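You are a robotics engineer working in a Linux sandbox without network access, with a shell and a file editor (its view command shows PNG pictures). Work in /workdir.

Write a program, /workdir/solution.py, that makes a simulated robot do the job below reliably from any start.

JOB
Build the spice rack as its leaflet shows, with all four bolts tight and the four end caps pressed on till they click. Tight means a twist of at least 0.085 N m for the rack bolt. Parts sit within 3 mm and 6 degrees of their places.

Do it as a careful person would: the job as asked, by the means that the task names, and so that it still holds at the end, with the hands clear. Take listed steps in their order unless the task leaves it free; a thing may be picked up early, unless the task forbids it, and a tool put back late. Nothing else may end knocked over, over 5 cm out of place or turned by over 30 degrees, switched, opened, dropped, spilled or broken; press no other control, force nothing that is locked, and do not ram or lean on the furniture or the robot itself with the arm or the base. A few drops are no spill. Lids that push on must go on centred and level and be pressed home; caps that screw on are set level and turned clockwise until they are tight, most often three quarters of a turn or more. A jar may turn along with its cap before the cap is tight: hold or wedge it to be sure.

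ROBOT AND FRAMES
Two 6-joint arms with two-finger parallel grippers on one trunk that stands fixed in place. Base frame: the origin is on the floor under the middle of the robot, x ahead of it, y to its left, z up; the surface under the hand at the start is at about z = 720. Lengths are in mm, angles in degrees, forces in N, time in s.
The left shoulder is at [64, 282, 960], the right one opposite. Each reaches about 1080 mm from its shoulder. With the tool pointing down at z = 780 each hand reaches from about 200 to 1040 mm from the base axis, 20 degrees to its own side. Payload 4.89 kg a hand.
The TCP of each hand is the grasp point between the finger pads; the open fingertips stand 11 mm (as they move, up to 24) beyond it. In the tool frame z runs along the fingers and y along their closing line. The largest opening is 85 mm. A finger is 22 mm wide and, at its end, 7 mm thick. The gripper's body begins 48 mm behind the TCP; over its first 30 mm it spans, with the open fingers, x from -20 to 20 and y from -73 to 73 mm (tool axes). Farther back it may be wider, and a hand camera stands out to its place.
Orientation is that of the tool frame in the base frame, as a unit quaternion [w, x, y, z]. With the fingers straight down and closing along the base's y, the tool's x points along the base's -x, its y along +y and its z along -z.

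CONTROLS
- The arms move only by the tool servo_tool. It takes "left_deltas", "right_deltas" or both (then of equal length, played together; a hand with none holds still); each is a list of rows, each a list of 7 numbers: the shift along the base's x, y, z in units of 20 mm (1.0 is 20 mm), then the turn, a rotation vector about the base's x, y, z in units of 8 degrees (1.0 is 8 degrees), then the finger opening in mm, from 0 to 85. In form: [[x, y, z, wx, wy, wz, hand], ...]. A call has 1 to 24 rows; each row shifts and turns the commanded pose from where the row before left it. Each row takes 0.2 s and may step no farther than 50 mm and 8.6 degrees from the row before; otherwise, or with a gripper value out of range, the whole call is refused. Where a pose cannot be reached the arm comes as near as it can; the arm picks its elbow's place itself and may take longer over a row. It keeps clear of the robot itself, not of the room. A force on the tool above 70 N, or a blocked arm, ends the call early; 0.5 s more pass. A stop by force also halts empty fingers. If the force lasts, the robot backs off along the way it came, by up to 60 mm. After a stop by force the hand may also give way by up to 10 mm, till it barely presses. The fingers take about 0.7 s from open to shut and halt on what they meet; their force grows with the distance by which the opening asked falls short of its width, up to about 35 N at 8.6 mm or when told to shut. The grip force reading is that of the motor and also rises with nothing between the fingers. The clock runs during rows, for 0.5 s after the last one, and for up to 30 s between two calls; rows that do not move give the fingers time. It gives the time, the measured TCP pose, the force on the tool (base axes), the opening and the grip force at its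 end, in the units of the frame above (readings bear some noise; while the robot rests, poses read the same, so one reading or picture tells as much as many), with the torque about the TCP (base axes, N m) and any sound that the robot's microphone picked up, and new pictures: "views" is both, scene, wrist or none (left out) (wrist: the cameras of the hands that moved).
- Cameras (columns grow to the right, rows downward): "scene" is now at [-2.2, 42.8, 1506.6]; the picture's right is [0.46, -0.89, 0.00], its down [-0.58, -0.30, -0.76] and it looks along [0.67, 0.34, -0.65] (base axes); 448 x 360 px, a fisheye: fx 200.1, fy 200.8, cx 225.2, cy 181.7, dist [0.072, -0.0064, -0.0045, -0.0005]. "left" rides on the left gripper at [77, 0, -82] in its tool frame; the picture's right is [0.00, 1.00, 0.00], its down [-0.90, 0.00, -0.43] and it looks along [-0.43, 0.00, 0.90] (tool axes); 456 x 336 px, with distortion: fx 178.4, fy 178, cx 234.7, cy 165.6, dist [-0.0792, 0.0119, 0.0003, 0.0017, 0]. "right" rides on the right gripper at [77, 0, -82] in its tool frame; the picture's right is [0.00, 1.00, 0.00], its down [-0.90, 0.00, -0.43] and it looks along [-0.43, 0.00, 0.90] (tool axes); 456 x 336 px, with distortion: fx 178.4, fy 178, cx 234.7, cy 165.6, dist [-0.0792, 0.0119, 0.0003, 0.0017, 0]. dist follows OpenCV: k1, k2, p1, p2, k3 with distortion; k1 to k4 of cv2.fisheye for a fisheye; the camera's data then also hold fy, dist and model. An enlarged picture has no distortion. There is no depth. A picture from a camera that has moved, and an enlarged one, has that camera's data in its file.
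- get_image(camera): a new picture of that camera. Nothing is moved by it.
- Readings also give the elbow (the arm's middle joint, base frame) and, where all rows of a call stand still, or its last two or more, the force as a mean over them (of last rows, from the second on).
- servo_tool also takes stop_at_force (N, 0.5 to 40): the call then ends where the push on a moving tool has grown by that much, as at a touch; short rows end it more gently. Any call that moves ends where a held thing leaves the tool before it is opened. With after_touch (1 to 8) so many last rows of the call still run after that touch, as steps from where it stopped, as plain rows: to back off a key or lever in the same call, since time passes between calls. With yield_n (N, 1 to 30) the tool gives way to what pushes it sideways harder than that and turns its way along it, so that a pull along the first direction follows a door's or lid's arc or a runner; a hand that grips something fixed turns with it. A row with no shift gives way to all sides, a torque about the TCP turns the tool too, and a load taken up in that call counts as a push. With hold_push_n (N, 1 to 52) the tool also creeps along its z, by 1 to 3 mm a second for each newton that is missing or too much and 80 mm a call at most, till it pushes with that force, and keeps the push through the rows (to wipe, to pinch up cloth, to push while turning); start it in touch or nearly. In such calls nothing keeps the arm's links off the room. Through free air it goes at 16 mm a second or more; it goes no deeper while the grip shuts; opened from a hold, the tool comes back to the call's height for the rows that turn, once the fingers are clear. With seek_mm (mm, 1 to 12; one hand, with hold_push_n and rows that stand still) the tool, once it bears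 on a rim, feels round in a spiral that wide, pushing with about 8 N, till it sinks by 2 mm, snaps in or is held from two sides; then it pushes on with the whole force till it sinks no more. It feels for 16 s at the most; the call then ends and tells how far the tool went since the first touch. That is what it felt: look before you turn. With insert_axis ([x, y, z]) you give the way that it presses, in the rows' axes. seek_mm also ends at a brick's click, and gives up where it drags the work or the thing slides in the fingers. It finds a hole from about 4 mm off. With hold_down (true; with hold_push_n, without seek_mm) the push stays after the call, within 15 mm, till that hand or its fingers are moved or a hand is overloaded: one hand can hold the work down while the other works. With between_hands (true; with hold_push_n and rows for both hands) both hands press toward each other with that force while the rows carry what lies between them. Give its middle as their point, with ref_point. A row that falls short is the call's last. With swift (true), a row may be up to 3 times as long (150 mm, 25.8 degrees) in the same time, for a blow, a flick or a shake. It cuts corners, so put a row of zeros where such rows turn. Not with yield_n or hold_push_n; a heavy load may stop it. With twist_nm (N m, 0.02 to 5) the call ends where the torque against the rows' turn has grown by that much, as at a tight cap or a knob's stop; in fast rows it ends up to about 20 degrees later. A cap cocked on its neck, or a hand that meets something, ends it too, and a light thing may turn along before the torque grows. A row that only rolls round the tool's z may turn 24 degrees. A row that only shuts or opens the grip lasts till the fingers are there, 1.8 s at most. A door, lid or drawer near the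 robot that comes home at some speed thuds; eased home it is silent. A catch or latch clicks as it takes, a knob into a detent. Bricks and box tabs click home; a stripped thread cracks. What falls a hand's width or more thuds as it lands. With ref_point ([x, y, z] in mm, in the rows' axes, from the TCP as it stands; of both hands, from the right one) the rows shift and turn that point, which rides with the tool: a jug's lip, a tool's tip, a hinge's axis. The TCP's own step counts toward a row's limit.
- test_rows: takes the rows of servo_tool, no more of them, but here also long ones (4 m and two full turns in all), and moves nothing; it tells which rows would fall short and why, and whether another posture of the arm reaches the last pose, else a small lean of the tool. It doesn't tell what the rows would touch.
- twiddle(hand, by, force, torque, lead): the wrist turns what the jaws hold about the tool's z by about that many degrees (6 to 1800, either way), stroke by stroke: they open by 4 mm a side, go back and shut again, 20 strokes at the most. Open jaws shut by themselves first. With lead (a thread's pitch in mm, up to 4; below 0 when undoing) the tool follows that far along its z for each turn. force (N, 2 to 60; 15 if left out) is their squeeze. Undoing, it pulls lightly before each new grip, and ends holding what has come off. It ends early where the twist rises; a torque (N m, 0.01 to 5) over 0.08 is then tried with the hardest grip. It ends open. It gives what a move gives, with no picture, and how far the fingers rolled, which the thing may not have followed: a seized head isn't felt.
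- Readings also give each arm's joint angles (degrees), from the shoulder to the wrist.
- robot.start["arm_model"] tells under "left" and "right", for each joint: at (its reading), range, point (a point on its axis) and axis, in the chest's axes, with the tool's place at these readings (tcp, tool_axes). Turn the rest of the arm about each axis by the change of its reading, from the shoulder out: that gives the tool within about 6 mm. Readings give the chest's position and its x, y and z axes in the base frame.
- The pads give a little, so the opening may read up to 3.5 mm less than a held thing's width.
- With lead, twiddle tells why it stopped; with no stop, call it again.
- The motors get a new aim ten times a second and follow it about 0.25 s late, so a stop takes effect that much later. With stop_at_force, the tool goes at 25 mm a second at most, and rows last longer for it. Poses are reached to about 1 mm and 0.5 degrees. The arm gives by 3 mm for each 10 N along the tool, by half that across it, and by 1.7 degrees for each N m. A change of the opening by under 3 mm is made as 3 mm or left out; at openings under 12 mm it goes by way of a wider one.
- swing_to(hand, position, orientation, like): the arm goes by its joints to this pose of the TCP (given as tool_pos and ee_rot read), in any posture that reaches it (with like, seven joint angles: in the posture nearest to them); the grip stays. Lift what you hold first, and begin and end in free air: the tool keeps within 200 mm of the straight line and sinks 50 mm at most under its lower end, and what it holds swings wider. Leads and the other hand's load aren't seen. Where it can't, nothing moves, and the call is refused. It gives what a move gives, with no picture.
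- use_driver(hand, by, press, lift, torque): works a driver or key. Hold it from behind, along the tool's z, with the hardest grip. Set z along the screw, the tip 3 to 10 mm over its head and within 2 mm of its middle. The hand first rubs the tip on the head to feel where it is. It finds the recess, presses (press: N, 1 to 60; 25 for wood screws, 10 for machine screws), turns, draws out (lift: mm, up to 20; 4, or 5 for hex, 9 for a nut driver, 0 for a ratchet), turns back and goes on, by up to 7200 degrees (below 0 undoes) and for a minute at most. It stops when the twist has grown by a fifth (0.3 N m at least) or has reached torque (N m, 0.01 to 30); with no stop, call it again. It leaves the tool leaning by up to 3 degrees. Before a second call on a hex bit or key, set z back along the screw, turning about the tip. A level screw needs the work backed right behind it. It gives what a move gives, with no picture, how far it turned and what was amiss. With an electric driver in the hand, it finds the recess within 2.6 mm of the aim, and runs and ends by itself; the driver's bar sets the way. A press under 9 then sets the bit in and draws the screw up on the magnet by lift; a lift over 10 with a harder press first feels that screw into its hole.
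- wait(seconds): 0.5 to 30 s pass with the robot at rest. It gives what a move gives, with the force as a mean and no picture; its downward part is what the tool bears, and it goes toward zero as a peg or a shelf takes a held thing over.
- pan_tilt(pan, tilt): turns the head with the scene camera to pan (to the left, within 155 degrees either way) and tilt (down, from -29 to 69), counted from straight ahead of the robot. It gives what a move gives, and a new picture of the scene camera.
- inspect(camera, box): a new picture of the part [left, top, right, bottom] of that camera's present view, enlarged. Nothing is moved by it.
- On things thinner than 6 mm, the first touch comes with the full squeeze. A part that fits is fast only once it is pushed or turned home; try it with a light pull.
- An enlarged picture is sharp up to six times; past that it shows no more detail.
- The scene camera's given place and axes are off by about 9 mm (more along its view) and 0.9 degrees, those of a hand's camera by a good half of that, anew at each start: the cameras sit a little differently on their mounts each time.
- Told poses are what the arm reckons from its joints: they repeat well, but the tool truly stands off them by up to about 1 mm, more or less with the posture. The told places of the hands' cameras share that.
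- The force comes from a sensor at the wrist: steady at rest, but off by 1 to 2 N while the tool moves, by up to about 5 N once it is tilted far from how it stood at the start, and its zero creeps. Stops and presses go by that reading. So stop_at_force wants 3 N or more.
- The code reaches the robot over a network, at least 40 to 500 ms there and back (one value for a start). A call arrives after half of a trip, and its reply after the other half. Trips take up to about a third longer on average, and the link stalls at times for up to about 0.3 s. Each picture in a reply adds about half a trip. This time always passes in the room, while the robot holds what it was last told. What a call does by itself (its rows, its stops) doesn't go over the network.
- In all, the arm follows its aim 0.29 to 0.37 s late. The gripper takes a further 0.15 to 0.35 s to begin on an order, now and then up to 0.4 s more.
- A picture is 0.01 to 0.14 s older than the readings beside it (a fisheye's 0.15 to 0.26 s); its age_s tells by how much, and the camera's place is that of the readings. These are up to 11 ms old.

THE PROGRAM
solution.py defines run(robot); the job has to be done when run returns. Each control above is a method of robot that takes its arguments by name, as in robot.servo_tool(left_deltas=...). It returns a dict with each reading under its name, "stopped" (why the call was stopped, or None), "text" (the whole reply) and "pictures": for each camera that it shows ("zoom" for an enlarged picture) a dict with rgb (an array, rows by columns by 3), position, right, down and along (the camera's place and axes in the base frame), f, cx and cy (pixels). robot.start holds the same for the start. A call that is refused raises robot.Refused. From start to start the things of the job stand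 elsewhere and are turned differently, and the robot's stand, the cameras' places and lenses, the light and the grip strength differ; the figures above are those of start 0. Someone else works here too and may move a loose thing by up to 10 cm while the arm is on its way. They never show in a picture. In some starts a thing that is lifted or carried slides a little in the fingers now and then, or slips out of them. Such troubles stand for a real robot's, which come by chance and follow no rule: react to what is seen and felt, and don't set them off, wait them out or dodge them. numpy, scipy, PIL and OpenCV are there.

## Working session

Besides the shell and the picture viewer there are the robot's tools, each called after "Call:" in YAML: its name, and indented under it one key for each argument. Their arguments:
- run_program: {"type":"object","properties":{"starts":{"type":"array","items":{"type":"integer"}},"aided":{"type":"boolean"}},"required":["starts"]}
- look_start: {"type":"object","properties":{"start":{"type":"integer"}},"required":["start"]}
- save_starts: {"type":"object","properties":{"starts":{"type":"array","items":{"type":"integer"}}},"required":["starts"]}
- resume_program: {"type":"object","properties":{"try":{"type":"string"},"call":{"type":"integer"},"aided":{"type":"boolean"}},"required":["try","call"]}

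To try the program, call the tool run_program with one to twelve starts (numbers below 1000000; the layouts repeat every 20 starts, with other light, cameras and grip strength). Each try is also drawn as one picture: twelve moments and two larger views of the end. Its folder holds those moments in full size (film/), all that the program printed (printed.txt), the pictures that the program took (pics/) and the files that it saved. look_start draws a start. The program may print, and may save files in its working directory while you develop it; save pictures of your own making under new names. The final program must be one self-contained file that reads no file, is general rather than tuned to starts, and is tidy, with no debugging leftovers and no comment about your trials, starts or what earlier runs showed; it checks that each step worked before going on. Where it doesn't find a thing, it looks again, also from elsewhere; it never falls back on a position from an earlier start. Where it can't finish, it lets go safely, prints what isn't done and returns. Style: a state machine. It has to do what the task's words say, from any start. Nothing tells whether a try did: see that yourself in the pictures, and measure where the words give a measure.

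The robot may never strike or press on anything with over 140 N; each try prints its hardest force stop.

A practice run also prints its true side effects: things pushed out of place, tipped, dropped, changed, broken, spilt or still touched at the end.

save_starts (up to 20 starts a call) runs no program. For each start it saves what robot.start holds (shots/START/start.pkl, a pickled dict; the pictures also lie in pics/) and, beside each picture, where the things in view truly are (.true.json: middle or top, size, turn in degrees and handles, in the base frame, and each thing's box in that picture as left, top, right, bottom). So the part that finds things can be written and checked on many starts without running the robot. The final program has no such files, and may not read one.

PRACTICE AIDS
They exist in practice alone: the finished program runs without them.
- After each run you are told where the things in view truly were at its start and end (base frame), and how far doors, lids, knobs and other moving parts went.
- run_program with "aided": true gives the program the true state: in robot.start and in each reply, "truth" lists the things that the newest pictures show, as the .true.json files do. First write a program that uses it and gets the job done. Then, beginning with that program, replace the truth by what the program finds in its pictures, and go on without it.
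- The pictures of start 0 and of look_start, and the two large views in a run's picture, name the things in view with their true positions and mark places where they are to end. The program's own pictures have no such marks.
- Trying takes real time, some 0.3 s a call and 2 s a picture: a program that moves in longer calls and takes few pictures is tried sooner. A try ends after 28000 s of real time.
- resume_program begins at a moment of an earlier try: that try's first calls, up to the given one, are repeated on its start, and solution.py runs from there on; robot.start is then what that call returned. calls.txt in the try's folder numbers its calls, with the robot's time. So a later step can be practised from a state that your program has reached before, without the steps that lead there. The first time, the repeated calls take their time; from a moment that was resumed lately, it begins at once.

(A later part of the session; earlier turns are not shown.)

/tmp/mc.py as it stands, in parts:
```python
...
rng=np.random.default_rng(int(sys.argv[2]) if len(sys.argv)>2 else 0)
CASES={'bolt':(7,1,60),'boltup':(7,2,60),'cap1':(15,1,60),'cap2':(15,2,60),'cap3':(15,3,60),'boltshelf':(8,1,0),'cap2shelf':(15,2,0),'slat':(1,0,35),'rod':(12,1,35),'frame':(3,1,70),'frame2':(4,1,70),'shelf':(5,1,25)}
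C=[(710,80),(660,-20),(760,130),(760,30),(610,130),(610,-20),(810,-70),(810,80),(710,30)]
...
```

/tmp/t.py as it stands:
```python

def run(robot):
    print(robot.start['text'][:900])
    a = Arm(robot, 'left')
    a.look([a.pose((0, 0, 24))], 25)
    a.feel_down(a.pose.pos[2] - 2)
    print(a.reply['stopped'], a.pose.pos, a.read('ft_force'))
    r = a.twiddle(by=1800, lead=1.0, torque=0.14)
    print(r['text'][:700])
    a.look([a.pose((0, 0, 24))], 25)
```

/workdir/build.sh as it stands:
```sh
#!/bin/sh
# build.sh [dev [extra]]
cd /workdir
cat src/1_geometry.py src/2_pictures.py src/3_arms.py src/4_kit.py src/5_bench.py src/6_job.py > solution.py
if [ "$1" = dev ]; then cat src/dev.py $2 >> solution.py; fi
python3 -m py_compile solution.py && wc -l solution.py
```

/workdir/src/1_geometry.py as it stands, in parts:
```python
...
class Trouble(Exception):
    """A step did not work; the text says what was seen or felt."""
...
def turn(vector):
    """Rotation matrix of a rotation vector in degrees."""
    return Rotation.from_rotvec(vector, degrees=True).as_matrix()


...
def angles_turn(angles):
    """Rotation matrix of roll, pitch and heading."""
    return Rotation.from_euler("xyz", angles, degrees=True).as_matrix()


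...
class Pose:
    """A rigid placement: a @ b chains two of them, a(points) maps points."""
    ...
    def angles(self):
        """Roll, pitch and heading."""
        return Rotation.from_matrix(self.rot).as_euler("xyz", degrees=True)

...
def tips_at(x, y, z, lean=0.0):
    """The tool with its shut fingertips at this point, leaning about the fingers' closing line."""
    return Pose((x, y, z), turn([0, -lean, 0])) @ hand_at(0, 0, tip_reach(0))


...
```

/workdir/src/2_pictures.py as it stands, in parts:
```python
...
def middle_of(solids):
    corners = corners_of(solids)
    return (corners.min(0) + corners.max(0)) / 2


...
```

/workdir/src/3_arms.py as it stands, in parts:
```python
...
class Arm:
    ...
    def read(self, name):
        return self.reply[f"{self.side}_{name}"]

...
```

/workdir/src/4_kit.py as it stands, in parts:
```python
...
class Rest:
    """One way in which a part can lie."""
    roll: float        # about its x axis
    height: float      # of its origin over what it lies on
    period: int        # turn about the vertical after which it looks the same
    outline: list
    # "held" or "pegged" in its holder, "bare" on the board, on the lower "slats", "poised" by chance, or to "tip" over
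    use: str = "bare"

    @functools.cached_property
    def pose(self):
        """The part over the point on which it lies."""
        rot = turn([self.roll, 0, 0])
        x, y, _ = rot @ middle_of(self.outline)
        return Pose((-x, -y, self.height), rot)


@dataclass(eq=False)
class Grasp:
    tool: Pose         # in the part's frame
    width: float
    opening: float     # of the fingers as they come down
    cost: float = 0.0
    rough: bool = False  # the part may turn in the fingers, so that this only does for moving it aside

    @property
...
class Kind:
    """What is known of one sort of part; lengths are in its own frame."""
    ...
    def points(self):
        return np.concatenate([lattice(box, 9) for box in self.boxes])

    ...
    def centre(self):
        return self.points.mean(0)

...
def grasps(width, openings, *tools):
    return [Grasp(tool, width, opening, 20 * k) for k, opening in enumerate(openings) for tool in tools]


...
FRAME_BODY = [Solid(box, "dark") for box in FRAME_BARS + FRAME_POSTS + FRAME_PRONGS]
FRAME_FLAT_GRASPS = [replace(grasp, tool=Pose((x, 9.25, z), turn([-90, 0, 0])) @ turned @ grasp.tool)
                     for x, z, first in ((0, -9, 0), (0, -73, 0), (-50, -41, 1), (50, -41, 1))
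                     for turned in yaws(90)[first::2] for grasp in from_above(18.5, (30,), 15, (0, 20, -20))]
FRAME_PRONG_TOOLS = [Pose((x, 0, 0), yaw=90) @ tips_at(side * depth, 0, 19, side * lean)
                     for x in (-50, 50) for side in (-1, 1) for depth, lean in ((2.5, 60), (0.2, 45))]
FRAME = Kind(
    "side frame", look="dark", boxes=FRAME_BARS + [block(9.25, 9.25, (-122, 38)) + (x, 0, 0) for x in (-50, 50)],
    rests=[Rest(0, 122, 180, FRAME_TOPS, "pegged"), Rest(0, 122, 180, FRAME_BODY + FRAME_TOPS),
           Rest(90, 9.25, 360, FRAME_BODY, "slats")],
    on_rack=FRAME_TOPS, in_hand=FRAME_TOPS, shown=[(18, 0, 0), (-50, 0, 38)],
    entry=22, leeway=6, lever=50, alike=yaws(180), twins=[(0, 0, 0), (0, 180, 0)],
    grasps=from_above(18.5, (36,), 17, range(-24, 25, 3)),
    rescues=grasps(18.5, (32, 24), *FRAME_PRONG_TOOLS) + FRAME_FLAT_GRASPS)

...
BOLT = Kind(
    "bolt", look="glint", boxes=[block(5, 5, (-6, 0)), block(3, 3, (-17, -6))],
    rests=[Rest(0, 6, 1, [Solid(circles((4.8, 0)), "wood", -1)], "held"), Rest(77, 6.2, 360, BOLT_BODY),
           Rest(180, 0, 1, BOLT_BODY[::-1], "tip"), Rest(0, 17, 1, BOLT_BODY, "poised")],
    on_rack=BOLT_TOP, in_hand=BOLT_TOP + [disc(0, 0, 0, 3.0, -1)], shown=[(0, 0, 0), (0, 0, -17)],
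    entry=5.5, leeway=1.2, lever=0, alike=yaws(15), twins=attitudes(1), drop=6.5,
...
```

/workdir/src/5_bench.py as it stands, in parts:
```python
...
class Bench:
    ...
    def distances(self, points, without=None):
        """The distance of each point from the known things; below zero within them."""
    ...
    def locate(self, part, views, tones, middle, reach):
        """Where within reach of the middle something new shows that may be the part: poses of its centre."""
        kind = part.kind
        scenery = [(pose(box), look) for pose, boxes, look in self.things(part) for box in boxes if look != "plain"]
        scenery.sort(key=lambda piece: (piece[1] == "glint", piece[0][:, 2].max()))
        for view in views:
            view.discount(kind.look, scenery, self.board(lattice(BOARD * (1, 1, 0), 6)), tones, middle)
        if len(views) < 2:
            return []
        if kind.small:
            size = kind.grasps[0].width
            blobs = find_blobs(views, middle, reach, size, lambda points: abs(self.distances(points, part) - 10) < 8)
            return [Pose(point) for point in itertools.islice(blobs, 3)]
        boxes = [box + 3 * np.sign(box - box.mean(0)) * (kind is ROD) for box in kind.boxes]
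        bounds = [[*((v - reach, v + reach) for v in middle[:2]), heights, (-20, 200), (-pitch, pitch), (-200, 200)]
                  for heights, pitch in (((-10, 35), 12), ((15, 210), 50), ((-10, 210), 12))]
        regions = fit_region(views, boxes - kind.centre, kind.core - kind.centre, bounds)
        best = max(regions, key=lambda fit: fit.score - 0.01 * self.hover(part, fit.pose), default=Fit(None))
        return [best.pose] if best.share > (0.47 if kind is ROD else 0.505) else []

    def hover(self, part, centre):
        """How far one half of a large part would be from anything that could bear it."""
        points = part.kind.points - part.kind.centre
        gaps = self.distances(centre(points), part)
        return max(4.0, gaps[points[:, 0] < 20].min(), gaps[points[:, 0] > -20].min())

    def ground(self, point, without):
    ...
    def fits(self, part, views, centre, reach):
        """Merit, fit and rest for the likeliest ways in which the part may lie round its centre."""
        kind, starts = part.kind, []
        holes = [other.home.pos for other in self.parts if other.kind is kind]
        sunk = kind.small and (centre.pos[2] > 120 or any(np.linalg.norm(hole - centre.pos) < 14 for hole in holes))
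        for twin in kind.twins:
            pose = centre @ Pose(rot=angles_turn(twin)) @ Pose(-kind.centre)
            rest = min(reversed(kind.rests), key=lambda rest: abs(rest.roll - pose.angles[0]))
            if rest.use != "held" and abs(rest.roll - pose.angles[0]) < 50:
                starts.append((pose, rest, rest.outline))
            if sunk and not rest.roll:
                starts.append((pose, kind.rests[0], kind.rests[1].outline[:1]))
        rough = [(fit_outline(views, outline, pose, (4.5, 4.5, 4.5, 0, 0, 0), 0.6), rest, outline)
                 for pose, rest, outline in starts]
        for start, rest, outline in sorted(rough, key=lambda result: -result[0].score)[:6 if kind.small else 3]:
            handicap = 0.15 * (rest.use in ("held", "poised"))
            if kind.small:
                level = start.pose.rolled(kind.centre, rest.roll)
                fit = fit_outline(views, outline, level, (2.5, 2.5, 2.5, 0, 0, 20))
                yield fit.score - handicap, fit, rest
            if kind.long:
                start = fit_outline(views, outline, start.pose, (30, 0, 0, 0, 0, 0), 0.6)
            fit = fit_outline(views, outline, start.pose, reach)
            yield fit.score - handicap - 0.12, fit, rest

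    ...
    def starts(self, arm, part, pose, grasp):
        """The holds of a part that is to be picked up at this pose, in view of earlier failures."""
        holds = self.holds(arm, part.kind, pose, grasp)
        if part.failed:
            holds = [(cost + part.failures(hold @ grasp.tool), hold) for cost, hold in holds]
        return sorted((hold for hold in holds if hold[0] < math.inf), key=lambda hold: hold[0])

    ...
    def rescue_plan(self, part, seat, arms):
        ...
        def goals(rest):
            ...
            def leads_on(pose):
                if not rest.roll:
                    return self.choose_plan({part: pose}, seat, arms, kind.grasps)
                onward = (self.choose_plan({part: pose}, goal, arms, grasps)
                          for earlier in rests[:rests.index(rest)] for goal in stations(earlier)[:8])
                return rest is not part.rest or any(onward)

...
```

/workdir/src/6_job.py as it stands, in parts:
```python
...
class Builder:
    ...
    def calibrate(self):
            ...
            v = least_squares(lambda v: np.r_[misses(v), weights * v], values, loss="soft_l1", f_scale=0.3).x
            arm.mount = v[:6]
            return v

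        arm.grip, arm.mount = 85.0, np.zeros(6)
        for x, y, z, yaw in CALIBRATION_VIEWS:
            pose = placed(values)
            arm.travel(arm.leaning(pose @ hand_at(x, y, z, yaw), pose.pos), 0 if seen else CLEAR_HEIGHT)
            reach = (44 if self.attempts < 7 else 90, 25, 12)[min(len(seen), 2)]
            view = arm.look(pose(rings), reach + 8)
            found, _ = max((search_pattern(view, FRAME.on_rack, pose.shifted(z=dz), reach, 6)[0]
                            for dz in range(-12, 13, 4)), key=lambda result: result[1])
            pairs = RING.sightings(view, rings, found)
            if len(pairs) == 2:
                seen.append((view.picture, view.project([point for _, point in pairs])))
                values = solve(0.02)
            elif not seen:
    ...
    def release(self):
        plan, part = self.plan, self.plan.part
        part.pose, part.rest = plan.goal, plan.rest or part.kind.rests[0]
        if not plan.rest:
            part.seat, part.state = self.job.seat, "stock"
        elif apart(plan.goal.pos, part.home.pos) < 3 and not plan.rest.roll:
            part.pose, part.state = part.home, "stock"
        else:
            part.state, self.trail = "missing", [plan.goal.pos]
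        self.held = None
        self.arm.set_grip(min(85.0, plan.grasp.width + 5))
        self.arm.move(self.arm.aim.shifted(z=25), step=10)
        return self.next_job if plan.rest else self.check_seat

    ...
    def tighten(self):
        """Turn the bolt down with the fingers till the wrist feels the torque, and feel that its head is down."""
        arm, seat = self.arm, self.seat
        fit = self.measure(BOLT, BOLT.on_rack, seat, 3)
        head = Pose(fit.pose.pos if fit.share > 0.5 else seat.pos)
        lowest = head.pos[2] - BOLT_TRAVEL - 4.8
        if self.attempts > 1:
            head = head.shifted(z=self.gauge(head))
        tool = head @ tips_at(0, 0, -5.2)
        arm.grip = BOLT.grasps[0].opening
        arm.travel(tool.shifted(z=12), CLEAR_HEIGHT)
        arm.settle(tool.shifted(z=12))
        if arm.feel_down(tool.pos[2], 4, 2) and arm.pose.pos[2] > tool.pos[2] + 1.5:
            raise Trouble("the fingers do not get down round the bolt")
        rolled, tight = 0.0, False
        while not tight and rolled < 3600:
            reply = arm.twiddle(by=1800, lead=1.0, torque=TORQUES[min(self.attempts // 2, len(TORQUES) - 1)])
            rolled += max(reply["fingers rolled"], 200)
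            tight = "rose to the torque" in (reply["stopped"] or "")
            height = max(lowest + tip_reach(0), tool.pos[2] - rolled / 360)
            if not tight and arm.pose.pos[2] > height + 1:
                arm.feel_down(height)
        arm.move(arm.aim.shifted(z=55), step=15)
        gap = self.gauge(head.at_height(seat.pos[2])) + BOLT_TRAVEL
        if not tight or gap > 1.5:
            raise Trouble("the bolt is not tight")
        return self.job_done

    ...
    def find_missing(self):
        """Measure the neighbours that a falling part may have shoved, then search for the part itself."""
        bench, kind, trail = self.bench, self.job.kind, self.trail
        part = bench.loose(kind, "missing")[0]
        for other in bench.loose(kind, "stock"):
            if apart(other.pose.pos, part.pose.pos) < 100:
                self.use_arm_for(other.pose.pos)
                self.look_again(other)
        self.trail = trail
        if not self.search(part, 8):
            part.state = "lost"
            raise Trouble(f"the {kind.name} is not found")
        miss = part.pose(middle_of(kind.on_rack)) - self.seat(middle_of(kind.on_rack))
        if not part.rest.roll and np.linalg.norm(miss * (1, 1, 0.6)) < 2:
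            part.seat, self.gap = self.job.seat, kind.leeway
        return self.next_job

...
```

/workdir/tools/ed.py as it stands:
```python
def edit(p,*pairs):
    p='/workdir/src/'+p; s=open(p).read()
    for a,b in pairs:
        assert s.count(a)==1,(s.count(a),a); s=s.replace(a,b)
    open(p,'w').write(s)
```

```bash
cd /workdir && python - <<'E'
exec(open('/workdir/tools/ed.py').read())
edit('4_kit.py',
("""    use: str = "bare"

    @functools.cached_property
    def pose(self):
        \"\"\"The part over the point on which it lies.\"\"\"
        rot = turn([self.roll, 0, 0])
        x, y, _ = rot @ middle_of(self.outline)
        return Pose((-x, -y, self.height), rot)
""","""    use: str = "bare"
    pitch: float = 0.0  # about its y axis

    @functools.cached_property
    def pose(self):
        \"\"\"The part over the point on which it lies.\"\"\"
        rot = angles_turn([self.roll, self.pitch, 0])
        x, y, _ = rot @ middle_of(self.outline)
        return Pose((-x, -y, self.height), rot)

    @property
    def upright(self):
        return not (self.roll or self.pitch)

    def slant(self, pose):
        \"\"\"The angle by which a part at this pose is off from lying so.\"\"\"
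        return math.degrees(math.acos(np.clip(self.pose.rot[2] @ pose.rot[2], -1, 1)))
"""),
("""FRAME = Kind(
""","""FRAME_POST_TOOLS = [tips_at(-44, 0, z, lean) for z in (-46, -90, -5) for lean in (45, 60, 90, 115)]
FRAME = Kind(
"""),
("""           Rest(90, 9.25, 360, FRAME_BODY, "slats")],""","""           Rest(90, 9.25, 360, FRAME_BODY, "slats"), Rest(0, 59.25, 360, FRAME_BODY, pitch=90)],"""),
("""twins=[(0, 0, 0), (0, 180, 0)],""","""twins=[(0, 0, 0), (0, 180, 0), (180, 0, 0), (0, 0, 180)],"""),
("""*FRAME_PRONG_TOOLS) + FRAME_FLAT_GRASPS""","""*FRAME_PRONG_TOOLS, *FRAME_POST_TOOLS) + FRAME_FLAT_GRASPS"""))
edit('5_bench.py',
("""        bounds = [[*((v - reach, v + reach) for v in middle[:2]), heights, (-20, 200), (-pitch, pitch), (-200, 200)]
                  for heights, pitch in (((-10, 35), 12), ((15, 210), 50), ((-10, 210), 12))]
""","""        ranges = [((-10, 35), (-12, 12)), ((15, 210), (-50, 50)), ((-10, 210), (-12, 12))]
        ranges += [((40, 110), (rest.pitch - 40, rest.pitch + 40)) for rest in kind.rests if rest.pitch]
        bounds = [[*((v - reach, v + reach) for v in middle[:2]), heights, (-20, 200), pitches, (-200, 200)]
                  for heights, pitches in ranges]
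"""),
("""        gaps = self.distances(centre(points), part)
        return max(4.0, gaps[points[:, 0] < 20].min(), gaps[points[:, 0] > -20].min())
""","""        gaps, along = self.distances(centre(points), part), points[:, 2 if abs(centre.rot[2, 0]) > 0.8 else 0]
        return max(4.0, gaps[along < 20].min(), gaps[along > -20].min())
"""),
("""            rest = min(reversed(kind.rests), key=lambda rest: abs(rest.roll - pose.angles[0]))
            if rest.use != "held" and abs(rest.roll - pose.angles[0]) < 50:
                starts.append((pose, rest, rest.outline))
            if sunk and not rest.roll:
""","""            rest = min(reversed(kind.rests), key=lambda rest: rest.slant(pose))
            if rest.use != "held" and rest.slant(pose) < 58:
                starts.append((pose, rest, rest.outline))
            if sunk and rest.upright:
"""),
("""                if not rest.roll:
""","""                if rest.upright:
"""))
edit('6_job.py',
("""< 3 and not plan.rest.roll:""","""< 3 and plan.rest.upright:"""),
("""if not part.rest.roll and np""","""if part.rest.upright and np"""),
("""reach = (44 if self.attempts < 7 else 90, 25, 12)[min(len(seen), 2)]""","""reach = (min(34 + 10 * self.attempts, 90), 25, 12)[min(len(seen), 2)]"""),
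("""            rolled += max(reply["fingers rolled"], 200)
""","""            if arm.grip < BOLT.grasps[0].least:
                raise Trouble("the fingers came off the bolt's head")
            rolled += max(reply["fingers rolled"], 200)
"""))
E
grep -n "\.roll\b" src/[456]*.py; ./build.sh; sed -i "s/'frame':(3,1,70),/'frame':(3,1,70),'side':(3,3,70),'side2':(4,3,70),'flat':(3,2,70),'flat2':(4,2,70),/" tools/mc.py; (N=12 timeout 550 python tools/mc.py side,side2 > /tmp/o1 2>&1) & (N=12 timeout 550 python tools/mc.py flat,flat2 > /tmp/o2 2>&1) & wait; cat /tmp/o1 /tmp/o2; cat runs/039_start104/printed.txt | head -5; awk '$2>480 && $2<640 {printf "%s:%d:%s ", $1,$2,substr($4,1,1)}' runs/039_start104/calls.txt
```

```text
src/4_kit.py:25:        rot = angles_turn([self.roll, self.pitch, 0])
src/4_kit.py:31:        return not (self.roll or self.pitch)
src/5_bench.py:179:                level = start.pose.rolled(kind.centre, rest.roll)
src/5_bench.py:190:            pose = pose.rolled(part.kind.centre, rest.roll)
src/5_bench.py:208:            if tool.tilt > 64 or abs(tool.yaw) > 172 or abs(arm.links.roll(tool)) > 160:
1938 solution.py
side
    {'rest1': 6, 'rest3': 4, 'drag': 2}
    45s
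    ('drag', (710, 80), [148.0, 240.0], 0, 99)
    ('drag', (810, 80), [80.0, 185.0], 0, 171)
side2
    {'rest3': 2, 'rest1': 6, 'drag': 4}
    30s
    ('drag', (710, 30), [76.0, 427.0], 0, 190)
    ('drag', (810, 80), [169.0, 426.0], 0, 211)
    ('drag', (810, 80), [126.0, 490.0], -15, 207)
    ('drag', (660, -20), [10.0, 432.0], -15, 182)
flat {'rest1': 9, 'rest2': 3} 43s
flat2 {'rest1': 11, 'rest2': 1} 37s
trouble with the slat: the part left the fingers
trouble with the slat: the part left the fingers
trouble with the side frame: the part left the fingers
trouble with the side frame: the side frame is not found
not done: fit the side frame at [  0. 135.] of the rack
194:483:s 195:484:i 196:486:s 197:487:i 198:490:s 199:491:i 200:494:s 201:494:i 202:512:s 203:512:i 204:516:s 205:518:s 206:518:i 207:521:s 208:521:i 209:525:s 210:525:i 211:528:s 212:529:i 213:545:s 214:545:i 215:548:s 216:549:i 217:552:s 218:553:i 219:556:s 220:557:i 221:578:s 222:578:i 223:581:s 224:582:i 225:586:s 226:586:i 227:589:s 228:590:i 229:606:s 230:607:i 231:610:s 232:610:i 233:614:s 234:614:i 235:617:s 236:618:i 237:634:s 238:635:i 239:638:s 240:638:i 
```

```bash
cd /workdir && ls && wc -l solution.py src/*.py && cat build.sh && awk 'length>120' solution.py | wc -l && diff <(cat old/solution_039.py) solution.py | head -200
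```

```text
__pycache__
build.sh
log.txt
old
pics
runs
shots
solution.py
src
start0
tools
  1938 solution.py
   168 src/1_geometry.py
   346 src/2_pictures.py
   202 src/3_arms.py
   301 src/4_kit.py
   349 src/5_bench.py
   572 src/6_job.py
   127 src/dev.py
    44 src/drops.py
    31 src/drops2.py
     5 src/notight.py
  4083 total
#!/bin/sh
# build.sh [dev [extra]]
cd /workdir
cat src/1_geometry.py src/2_pictures.py src/3_arms.py src/4_kit.py src/5_bench.py src/6_job.py > solution.py
if [ "$1" = dev ]; then cat src/dev.py $2 >> solution.py; fi
python3 -m py_compile solution.py && wc -l solution.py
0
735a736
>     pitch: float = 0.0  # about its y axis
740c741
<         rot = turn([self.roll, 0, 0])
---
>         rot = angles_turn([self.roll, self.pitch, 0])
743a745,752
>     @property
>     def upright(self):
>         return not (self.roll or self.pitch)
> 
>     def slant(self, pose):
>         """The angle by which a part at this pose is off from lying so."""
>         return math.degrees(math.acos(np.clip(self.pose.rot[2] @ pose.rot[2], -1, 1)))
> 
868a878
> FRAME_POST_TOOLS = [tips_at(-44, 0, z, lean) for z in (-46, -90, -5) for lean in (45, 60, 90, 115)]
872c882
<            Rest(90, 9.25, 360, FRAME_BODY, "slats")],
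---
>            Rest(90, 9.25, 360, FRAME_BODY, "slats"), Rest(0, 59.25, 360, FRAME_BODY, pitch=90)],
874c884
<     entry=22, leeway=6, lever=50, alike=yaws(180), twins=[(0, 0, 0), (0, 180, 0)],
---
>     entry=22, leeway=6, lever=50, alike=yaws(180), twins=[(0, 0, 0), (0, 180, 0), (180, 0, 0), (0, 0, 180)],
876c886
<     rescues=grasps(18.5, (32, 24), *FRAME_PRONG_TOOLS) + FRAME_FLAT_GRASPS)
---
>     rescues=grasps(18.5, (32, 24), *FRAME_PRONG_TOOLS, *FRAME_POST_TOOLS) + FRAME_FLAT_GRASPS)
1130,1131c1140,1143
<         bounds = [[*((v - reach, v + reach) for v in middle[:2]), heights, (-20, 200), (-pitch, pitch), (-200, 200)]
<                   for heights, pitch in (((-10, 35), 12), ((15, 210), 50), ((-10, 210), 12))]
---
>         ranges = [((-10, 35), (-12, 12)), ((15, 210), (-50, 50)), ((-10, 210), (-12, 12))]
>         ranges += [((40, 110), (rest.pitch - 40, rest.pitch + 40)) for rest in kind.rests if rest.pitch]
>         bounds = [[*((v - reach, v + reach) for v in middle[:2]), heights, (-20, 200), pitches, (-200, 200)]
>                   for heights, pitches in ranges]
1139,1140c1151,1152
<         gaps = self.distances(centre(points), part)
<         return max(4.0, gaps[points[:, 0] < 20].min(), gaps[points[:, 0] > -20].min())
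---
>         gaps, along = self.distances(centre(points), part), points[:, 2 if abs(centre.rot[2, 0]) > 0.8 else 0]
>         return max(4.0, gaps[along < 20].min(), gaps[along > -20].min())
1174,1175c1186,1187
<             rest = min(reversed(kind.rests), key=lambda rest: abs(rest.roll - pose.angles[0]))
<             if rest.use != "held" and abs(rest.roll - pose.angles[0]) < 50:
---
>             rest = min(reversed(kind.rests), key=lambda rest: rest.slant(pose))
>             if rest.use != "held" and rest.slant(pose) < 58:
1177c1189
<             if sunk and not rest.roll:
---
>             if sunk and rest.upright:
1296c1308
<                 if not rest.roll:
---
>                 if rest.upright:
1578c1590
<             reach = (44 if self.attempts < 7 else 90, 25, 12)[min(len(seen), 2)]
---
>             reach = (min(34 + 10 * self.attempts, 90), 25, 12)[min(len(seen), 2)]
1751c1763
<         elif apart(plan.goal.pos, part.home.pos) < 3 and not plan.rest.roll:
---
>         elif apart(plan.goal.pos, part.home.pos) < 3 and plan.rest.upright:
1794a1807,1808
>             if arm.grip < BOLT.grasps[0].least:
>                 raise Trouble("the fingers came off the bolt's head")
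1877c1891
<         if not part.rest.roll and np.linalg.norm(miss * (1, 1, 0.6)) < 2:
---
>         if part.rest.upright and np.linalg.norm(miss * (1, 1, 0.6)) < 2:
```

```bash
cd /workdir && cat /tmp/sc.py; cat src/drops2.py; cat src/dev.py
```

```text
DROPS = {'bolt': 1, 'guard rod': 1, 'end cap': 1}
SPAN = (0.05, 0.35)
SEED = 6
REAL_LIMIT = 4200
def SKIP(k, j):
    return k in (9, 10, 11, 16, 17)

# random drops within the real job; tightening is skipped
_RNG = {}
def SETUP(b):
    b.jobs = [j for j in b.jobs if j.action == 'fit']
    for j in b.jobs:
        if j.spot is HEAD: j.spot, j.marks = PIN, [(x, s * 90, 148.3) for x in (17, -17) for s in (-1, 1)]
        j.drops = DROPS.get(j.kind.name, 0)
    if 'SKIP' in globals(): b.jobs = [j for k, j in enumerate(b.jobs) if not SKIP(k, j)]
def HOOK(b, state):
    if state.__name__ == 'finish' and len(b.jobs) > 1:
        log('GAVE UP', b.job.kind.name)
        if b.job.kind in (FRAME, SHELF): return None
        for p in b.bench.loose(b.job.kind, 'astray', 'missing', 'lost'): p.state = 'gone'
        return b.job_done
    if state.__name__ == 'carry' and b.job.drops and not b.plan.rest and b.plan.part.state == 'stock':
        rng = _RNG.setdefault('r', np.random.default_rng(int(b.bench.board.pos[0] * 100) + SEED))
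        b.job.drops -= 1; a = b.arm; kind = b.job.kind
        tool = b.plan.goal @ b.held.inverse()
        hang = max(hand.pos[2] - (hand @ b.held)(kind.points)[:, 2].min() for hand in (a.aim, tool))
        target, height = tool.shifted(z=kind.entry + 25), CLEAR_HEIGHT + max(0.0, hang - tip_reach(0))
        poses = a.line([a.drawn_in(p.at_height(height)) for p in (a.aim, target) if p.pos[2] < height - 1] + [target], 40)[:24]
        k = int(rng.uniform(*SPAN) * (len(poses) - 1)); rows = []
        for n, pose in enumerate(poses[:k + 4]):
            rows.append([*(pose.pos - a.aim.pos) / 20, *turn_vector(pose.rot @ a.aim.rot.T) / 8, 0. if n < k else min(85., b.plan.grasp.width + 8)])
            a.aim = pose
        a.grip = rows[-1][-1]
        a.reply = b.robot.servo_tool(**{a.side + '_deltas': np.array(rows).tolist()})
        log('DROP', kind.name, 'row %d of %d' % (k, len(poses)), poses[min(k + 1, len(poses) - 1)].pos)
        b.robot.wait(seconds=1.5)
        raise Slipped('dropped on purpose')


# ================================================================ development wrapper (never in the final file)
import pickle, time as _time, os, traceback
np.set_printoptions(precision=2, suppress=True, linewidth=200)
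_LOG = open('log.txt', 'w')
_S = {'time': 0, 'truth': [], 'n': 0, 'b': None, 'state': '', 'pic': 0, 'marks': ''}
_NAMES = {'slat': 'bamboo slat', 'side frame': 'side frame', 'upper shelf': 'upper shelf', 'bolt': 'rack bolt', 'guard rod': 'guard rod', 'end cap': 'end cap'}
_MID = {'slat': -7, 'side frame': -42, 'upper shelf': 3.3, 'bolt': -8.5, 'guard rod': 0, 'end cap': -9.3}
def log(*a): print('%4.0f #%d' % (_S['time'], _S['n']), *a, file=_LOG, flush=True)
def fmt(p): return '%s h%.2f' % (p.pos, p.heading) if p is not None else 'None'
def tru(kind, pose):
    c = pose((0, 0, _MID[kind.name])) + (0, 0, 735)
    ts = [t for t in _S['truth'] if t['name'] == _NAMES[kind.name]]
    if not ts: return ''
    t = min(ts, key=lambda t: np.linalg.norm(np.array(t['centre']) - c))
    return 'T-d %s yaw %s tilt %s' % (np.round(np.array(t['centre']) - c, 1), t['yaw'], t['tilt'])
class _Robot:
    def __init__(s, r): s.r = r; s.start = r.start; s.Refused = r.Refused
    def __getattr__(s, name):
        f = getattr(s.r, name)
        def call(**k):
            _S['cpu'] = _time.process_time()
            rep = f(**k); _S['n'] += 1
            _S['time'] = rep.get('time', _S['time'])
            if rep.get('truth') and name == 'inspect': _S['truth'] = rep['truth']
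            if 'heard' in rep.get('text', ''): log('   ', [l for l in rep['text'].split('\n') if 'heard' in l])
            if name == 'twiddle': log('    twiddle', rep['fingers rolled'], rep['strokes'], rep['stopped'], rep[k['hand'] + '_tool_pos'], rep[k['hand'] + '_ft_force'])
            elif rep.get('stopped') and 'as much as was asked' not in rep['stopped']: log('    STOP', rep['stopped'][:150])
            if name == 'inspect':
                _S['pic'] += 1; rep['pictures']['zoom']['n'] = _S['pic']
            return rep
        return call
def _wrap(cls, name, after):
    f = getattr(cls, name)
    def g(self, *a, **k):
        before = self.held if cls is Builder else None
        r = f(self, *a, **k); after(self, r, a, before); return r
    g.__name__ = name
    setattr(cls, name, g)
_fo = fit_outline
_REC = []
def _pr(p): return (p.pos, p.rot)
def fit_outline(views, solids, guess, reach, finest=0.03):
    r = _fo(views, solids, guess, reach, finest); _S['fit'] = r
    if finest > 0.1: return r
    b = _S['b']; kind = b.job.kind
    rest = next((k for k, x in enumerate(kind.rests) if x.outline is solids), None)
    _REC.append(dict(pics=[v.picture['n'] for v in views], state=_S['state'], kind=kind.name, rest=rest, cams=[_pr(v.camera) for v in views], guess=_pr(guess), reach=reach, fit=_pr(r.pose), share=r.share, score=r.score, truth=tru(kind, r.pose)))
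    return r
_fm = fit_marks
def fit_marks(pairs, pose):
    r = _fm(pairs, pose); _S['marks'] = 'n%d miss %.2f' % (len(pairs), r[1]); return r
_fb = find_board
def find_board(view):
    r = _fb(view); log('board', fmt(r[0]), '%.2f' % r[1]); return r
_sp = search_pattern
def search_pattern(view, solids, guess, reach, turns):
    r = _sp(view, solids, guess, reach, turns)
    if _S['state'] != 'calibrate': log('      pattern p%d r%d' % (view.picture['n'], reach), *('%.2f%s' % (s, p.pos[:2].round()) for p, s in r[:3 if reach > 30 else 1]))
    return r
_wrap(Builder, 'survey_rack', lambda s, r, a, b: log('  rack', r, fmt(s.bench.rack), _S['marks'], 'tilt %.0f' % s.arm.pose.tilt))
_wrap(Builder, 'measure', lambda s, r, a, b: log('  measure', a[0].name, 'p%d' % _S['pic'], fmt(a[2].inverse() @ r.pose), 'share %.2f' % r.share, tru(a[0], r.pose)))
_wrap(Builder, 'check_hold', lambda s, r, a, b: log('  hold', 'p%d' % _S['pic'], (b.inverse() @ s.held).pos, 'share %.2f' % _S['fit'].share, 'raw', (b.inverse() @ s.arm.pose.inverse() @ _S['fit'].pose).pos, tru(s.job.kind, s.arm.pose @ s.held)))
def _examined(s, r, a, b):
    p = a[0]
    log('  examine p%d' % _S['pic'], r, *((p.pose.pos.round(1), p.pose.angles.round(), 'rest', p.kind.rests.index(p.rest), tru(p.kind, p.pose)) if r else (a[1].pos.round(),)), 'cpu %.0f' % _time.process_time())
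_wrap(Builder, 'examine', _examined)
def _identified(s, r, a, b):
    fit, rest = r
    log('    identify', len(a[1]), 'views', fit.pose.pos.round(1), fit.pose.angles.round(), 'rest', rest and a[0].kind.rests.index(rest), '%.2f/%.2f' % (fit.score, fit.share), tru(a[0].kind, fit.pose))
_wrap(Bench, 'identify', _identified)
def _located(s, r, a, b):
    import copy
    _REC.append(dict(locate=True, pics=[v.picture['n'] for v in a[1]], cams=[_pr(v.camera) for v in a[1]], fingers=[v.fingers for v in a[1]], tones=dict(a[2]), middle=a[3], reach=a[4], part=s.parts.index(a[0]), board=_pr(s.board), rack=_pr(s.rack),
        parts=[(_pr(p.pose), _pr(p.home), p.seat and _pr(p.seat), p.state) for p in s.parts], truths=[t for t in _S['truth'] if t['name'] == _NAMES[a[0].kind.name]], state=_S['state'], kind=a[0].kind.name))
    log('    locate p%d' % _S['pic'], len(a[1]), 'views at', a[3].round(), '->', *(p.pos.round() for p in r), 'cpu %.0f' % _time.process_time())
_wrap(Bench, 'locate', _located)
_wrap(Builder, 'touch', lambda s, r, a, b: log('  touch %.2f' % r))
_wrap(Builder, 'calibrate', lambda s, r, a, b: log('  mount', s.arm.side, s.arm.mount, 'level %.2f' % s.arm.level, fmt(s.bench.board)))
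def _planned(s, r, a, b):
    p = s.plan
    if not p: return log('  no plan')
    log('  plan', p.arm.side, 'o%d c%d' % (p.grasp.opening, p.grasp.cost), *('y%.0f t%.0f s%.0f' % (t.yaw, t.tilt, p.arm.slack(t)) for t in (p.start @ p.grasp.tool, p.goal @ p.grasp.tool)), *(('rest', p.part.kind.rests.index(p.rest), fmt(p.goal)) if p.rest else ()), 'cpu %.0f' % _time.process_time())
_wrap(Builder, 'find_part', _planned)
_wrap(Builder, 'choose_way', lambda s, r, a, b: (not s.plan or s.plan.rest) and _planned(s, r, a, b))
def _feel(s, r, a, b):
    if _S['state'] in ('insert', 'set_down', 'drag'):
        log('    feel', r, 'gap %.1f' % (s.pose.pos[2] - a[0] - 10), 'o', s.read('opening'), 'F', s.read('ft_force'), 'T', s.read('torque'))
_wrap(Arm, 'feel_down', _feel)
def _settled(s, r, a, b):
    if _S['state'] == 'insert': log('    settled', (s.pose.pos - a[0].pos)[:2], '%.2f' % wrap(s.pose.yaw - a[0].yaw))
_wrap(Arm, 'settle', _settled)
import threading, sys
def _watch(main):
    t0 = _time.time()
    while True:
        _time.sleep(5)
        if _time.process_time() - _S.get('cpu', 0) > 240 or _time.time() - t0 > globals().get('REAL_LIMIT', 6000):
            log('WATCHDOG', ''.join(traceback.format_stack(sys._current_frames()[main])[-6:]))
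            pickle.dump(_REC, open('rec.pkl', 'wb')); os._exit(3)
def run(robot):
    threading.Thread(target=_watch, args=(threading.get_ident(),), daemon=True).start()
    r = _Robot(robot)
    b = _S['b'] = Builder(r)
    state = b.find_kit
    try:
        if 'SETUP' in globals(): state = SETUP(b) or state
        while state:
            _S['state'] = state.__name__
            if state.__name__ == 'next_job' and b.jobs:
                log('JOB', b.job.action, b.job.kind.name, b.job.seat.pos, 'attempt', b.attempts + 1)
                if 'STOP_AT' in globals() and STOP_AT(b): break
            if state.__name__ in ('drag', 'find_missing', 'find_lost', 'set_down', 'finish'): log(' ', state.__name__)
            try:
                state = (HOOK(b, state) if 'HOOK' in globals() else None) or state
                _S['state'] = state.__name__
                state = state()
            except (Trouble, robot.Refused) as trouble:
                log('TROUBLE in', _S['state'], trouble)
                if isinstance(trouble, Slipped): log('    at', fmt(b.arm.pose), 'from', b.plan.start.pos, 'to', b.plan.goal.pos)
                state = b.after_trouble(trouble)
    except Exception:
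        log(traceback.format_exc()); raise
    finally:
        pickle.dump(_REC, open('rec.pkl', 'wb'))
        log('END jobs left', len(b.jobs), 'cpu %.0f' % _time.process_time())
```

```bash
cd /workdir && cat > /tmp/sc.py <<'EOF'
DROPS = {'side frame': 1, 'upper shelf': 1}
SPAN = (0.05, 0.6)
SEED = 11
REAL_LIMIT = 4200
def SKIP(k, j):
    return k >= 6
EOF
cat /tmp/sc.py src/drops2.py > /tmp/t.py && ./build.sh dev /tmp/t.py && nproc && free -g | head -2
```

```text
2102 solution.py
2
               total        used        free      shared  buff/cache   available
Mem:               3           0           3           0           0           3
```

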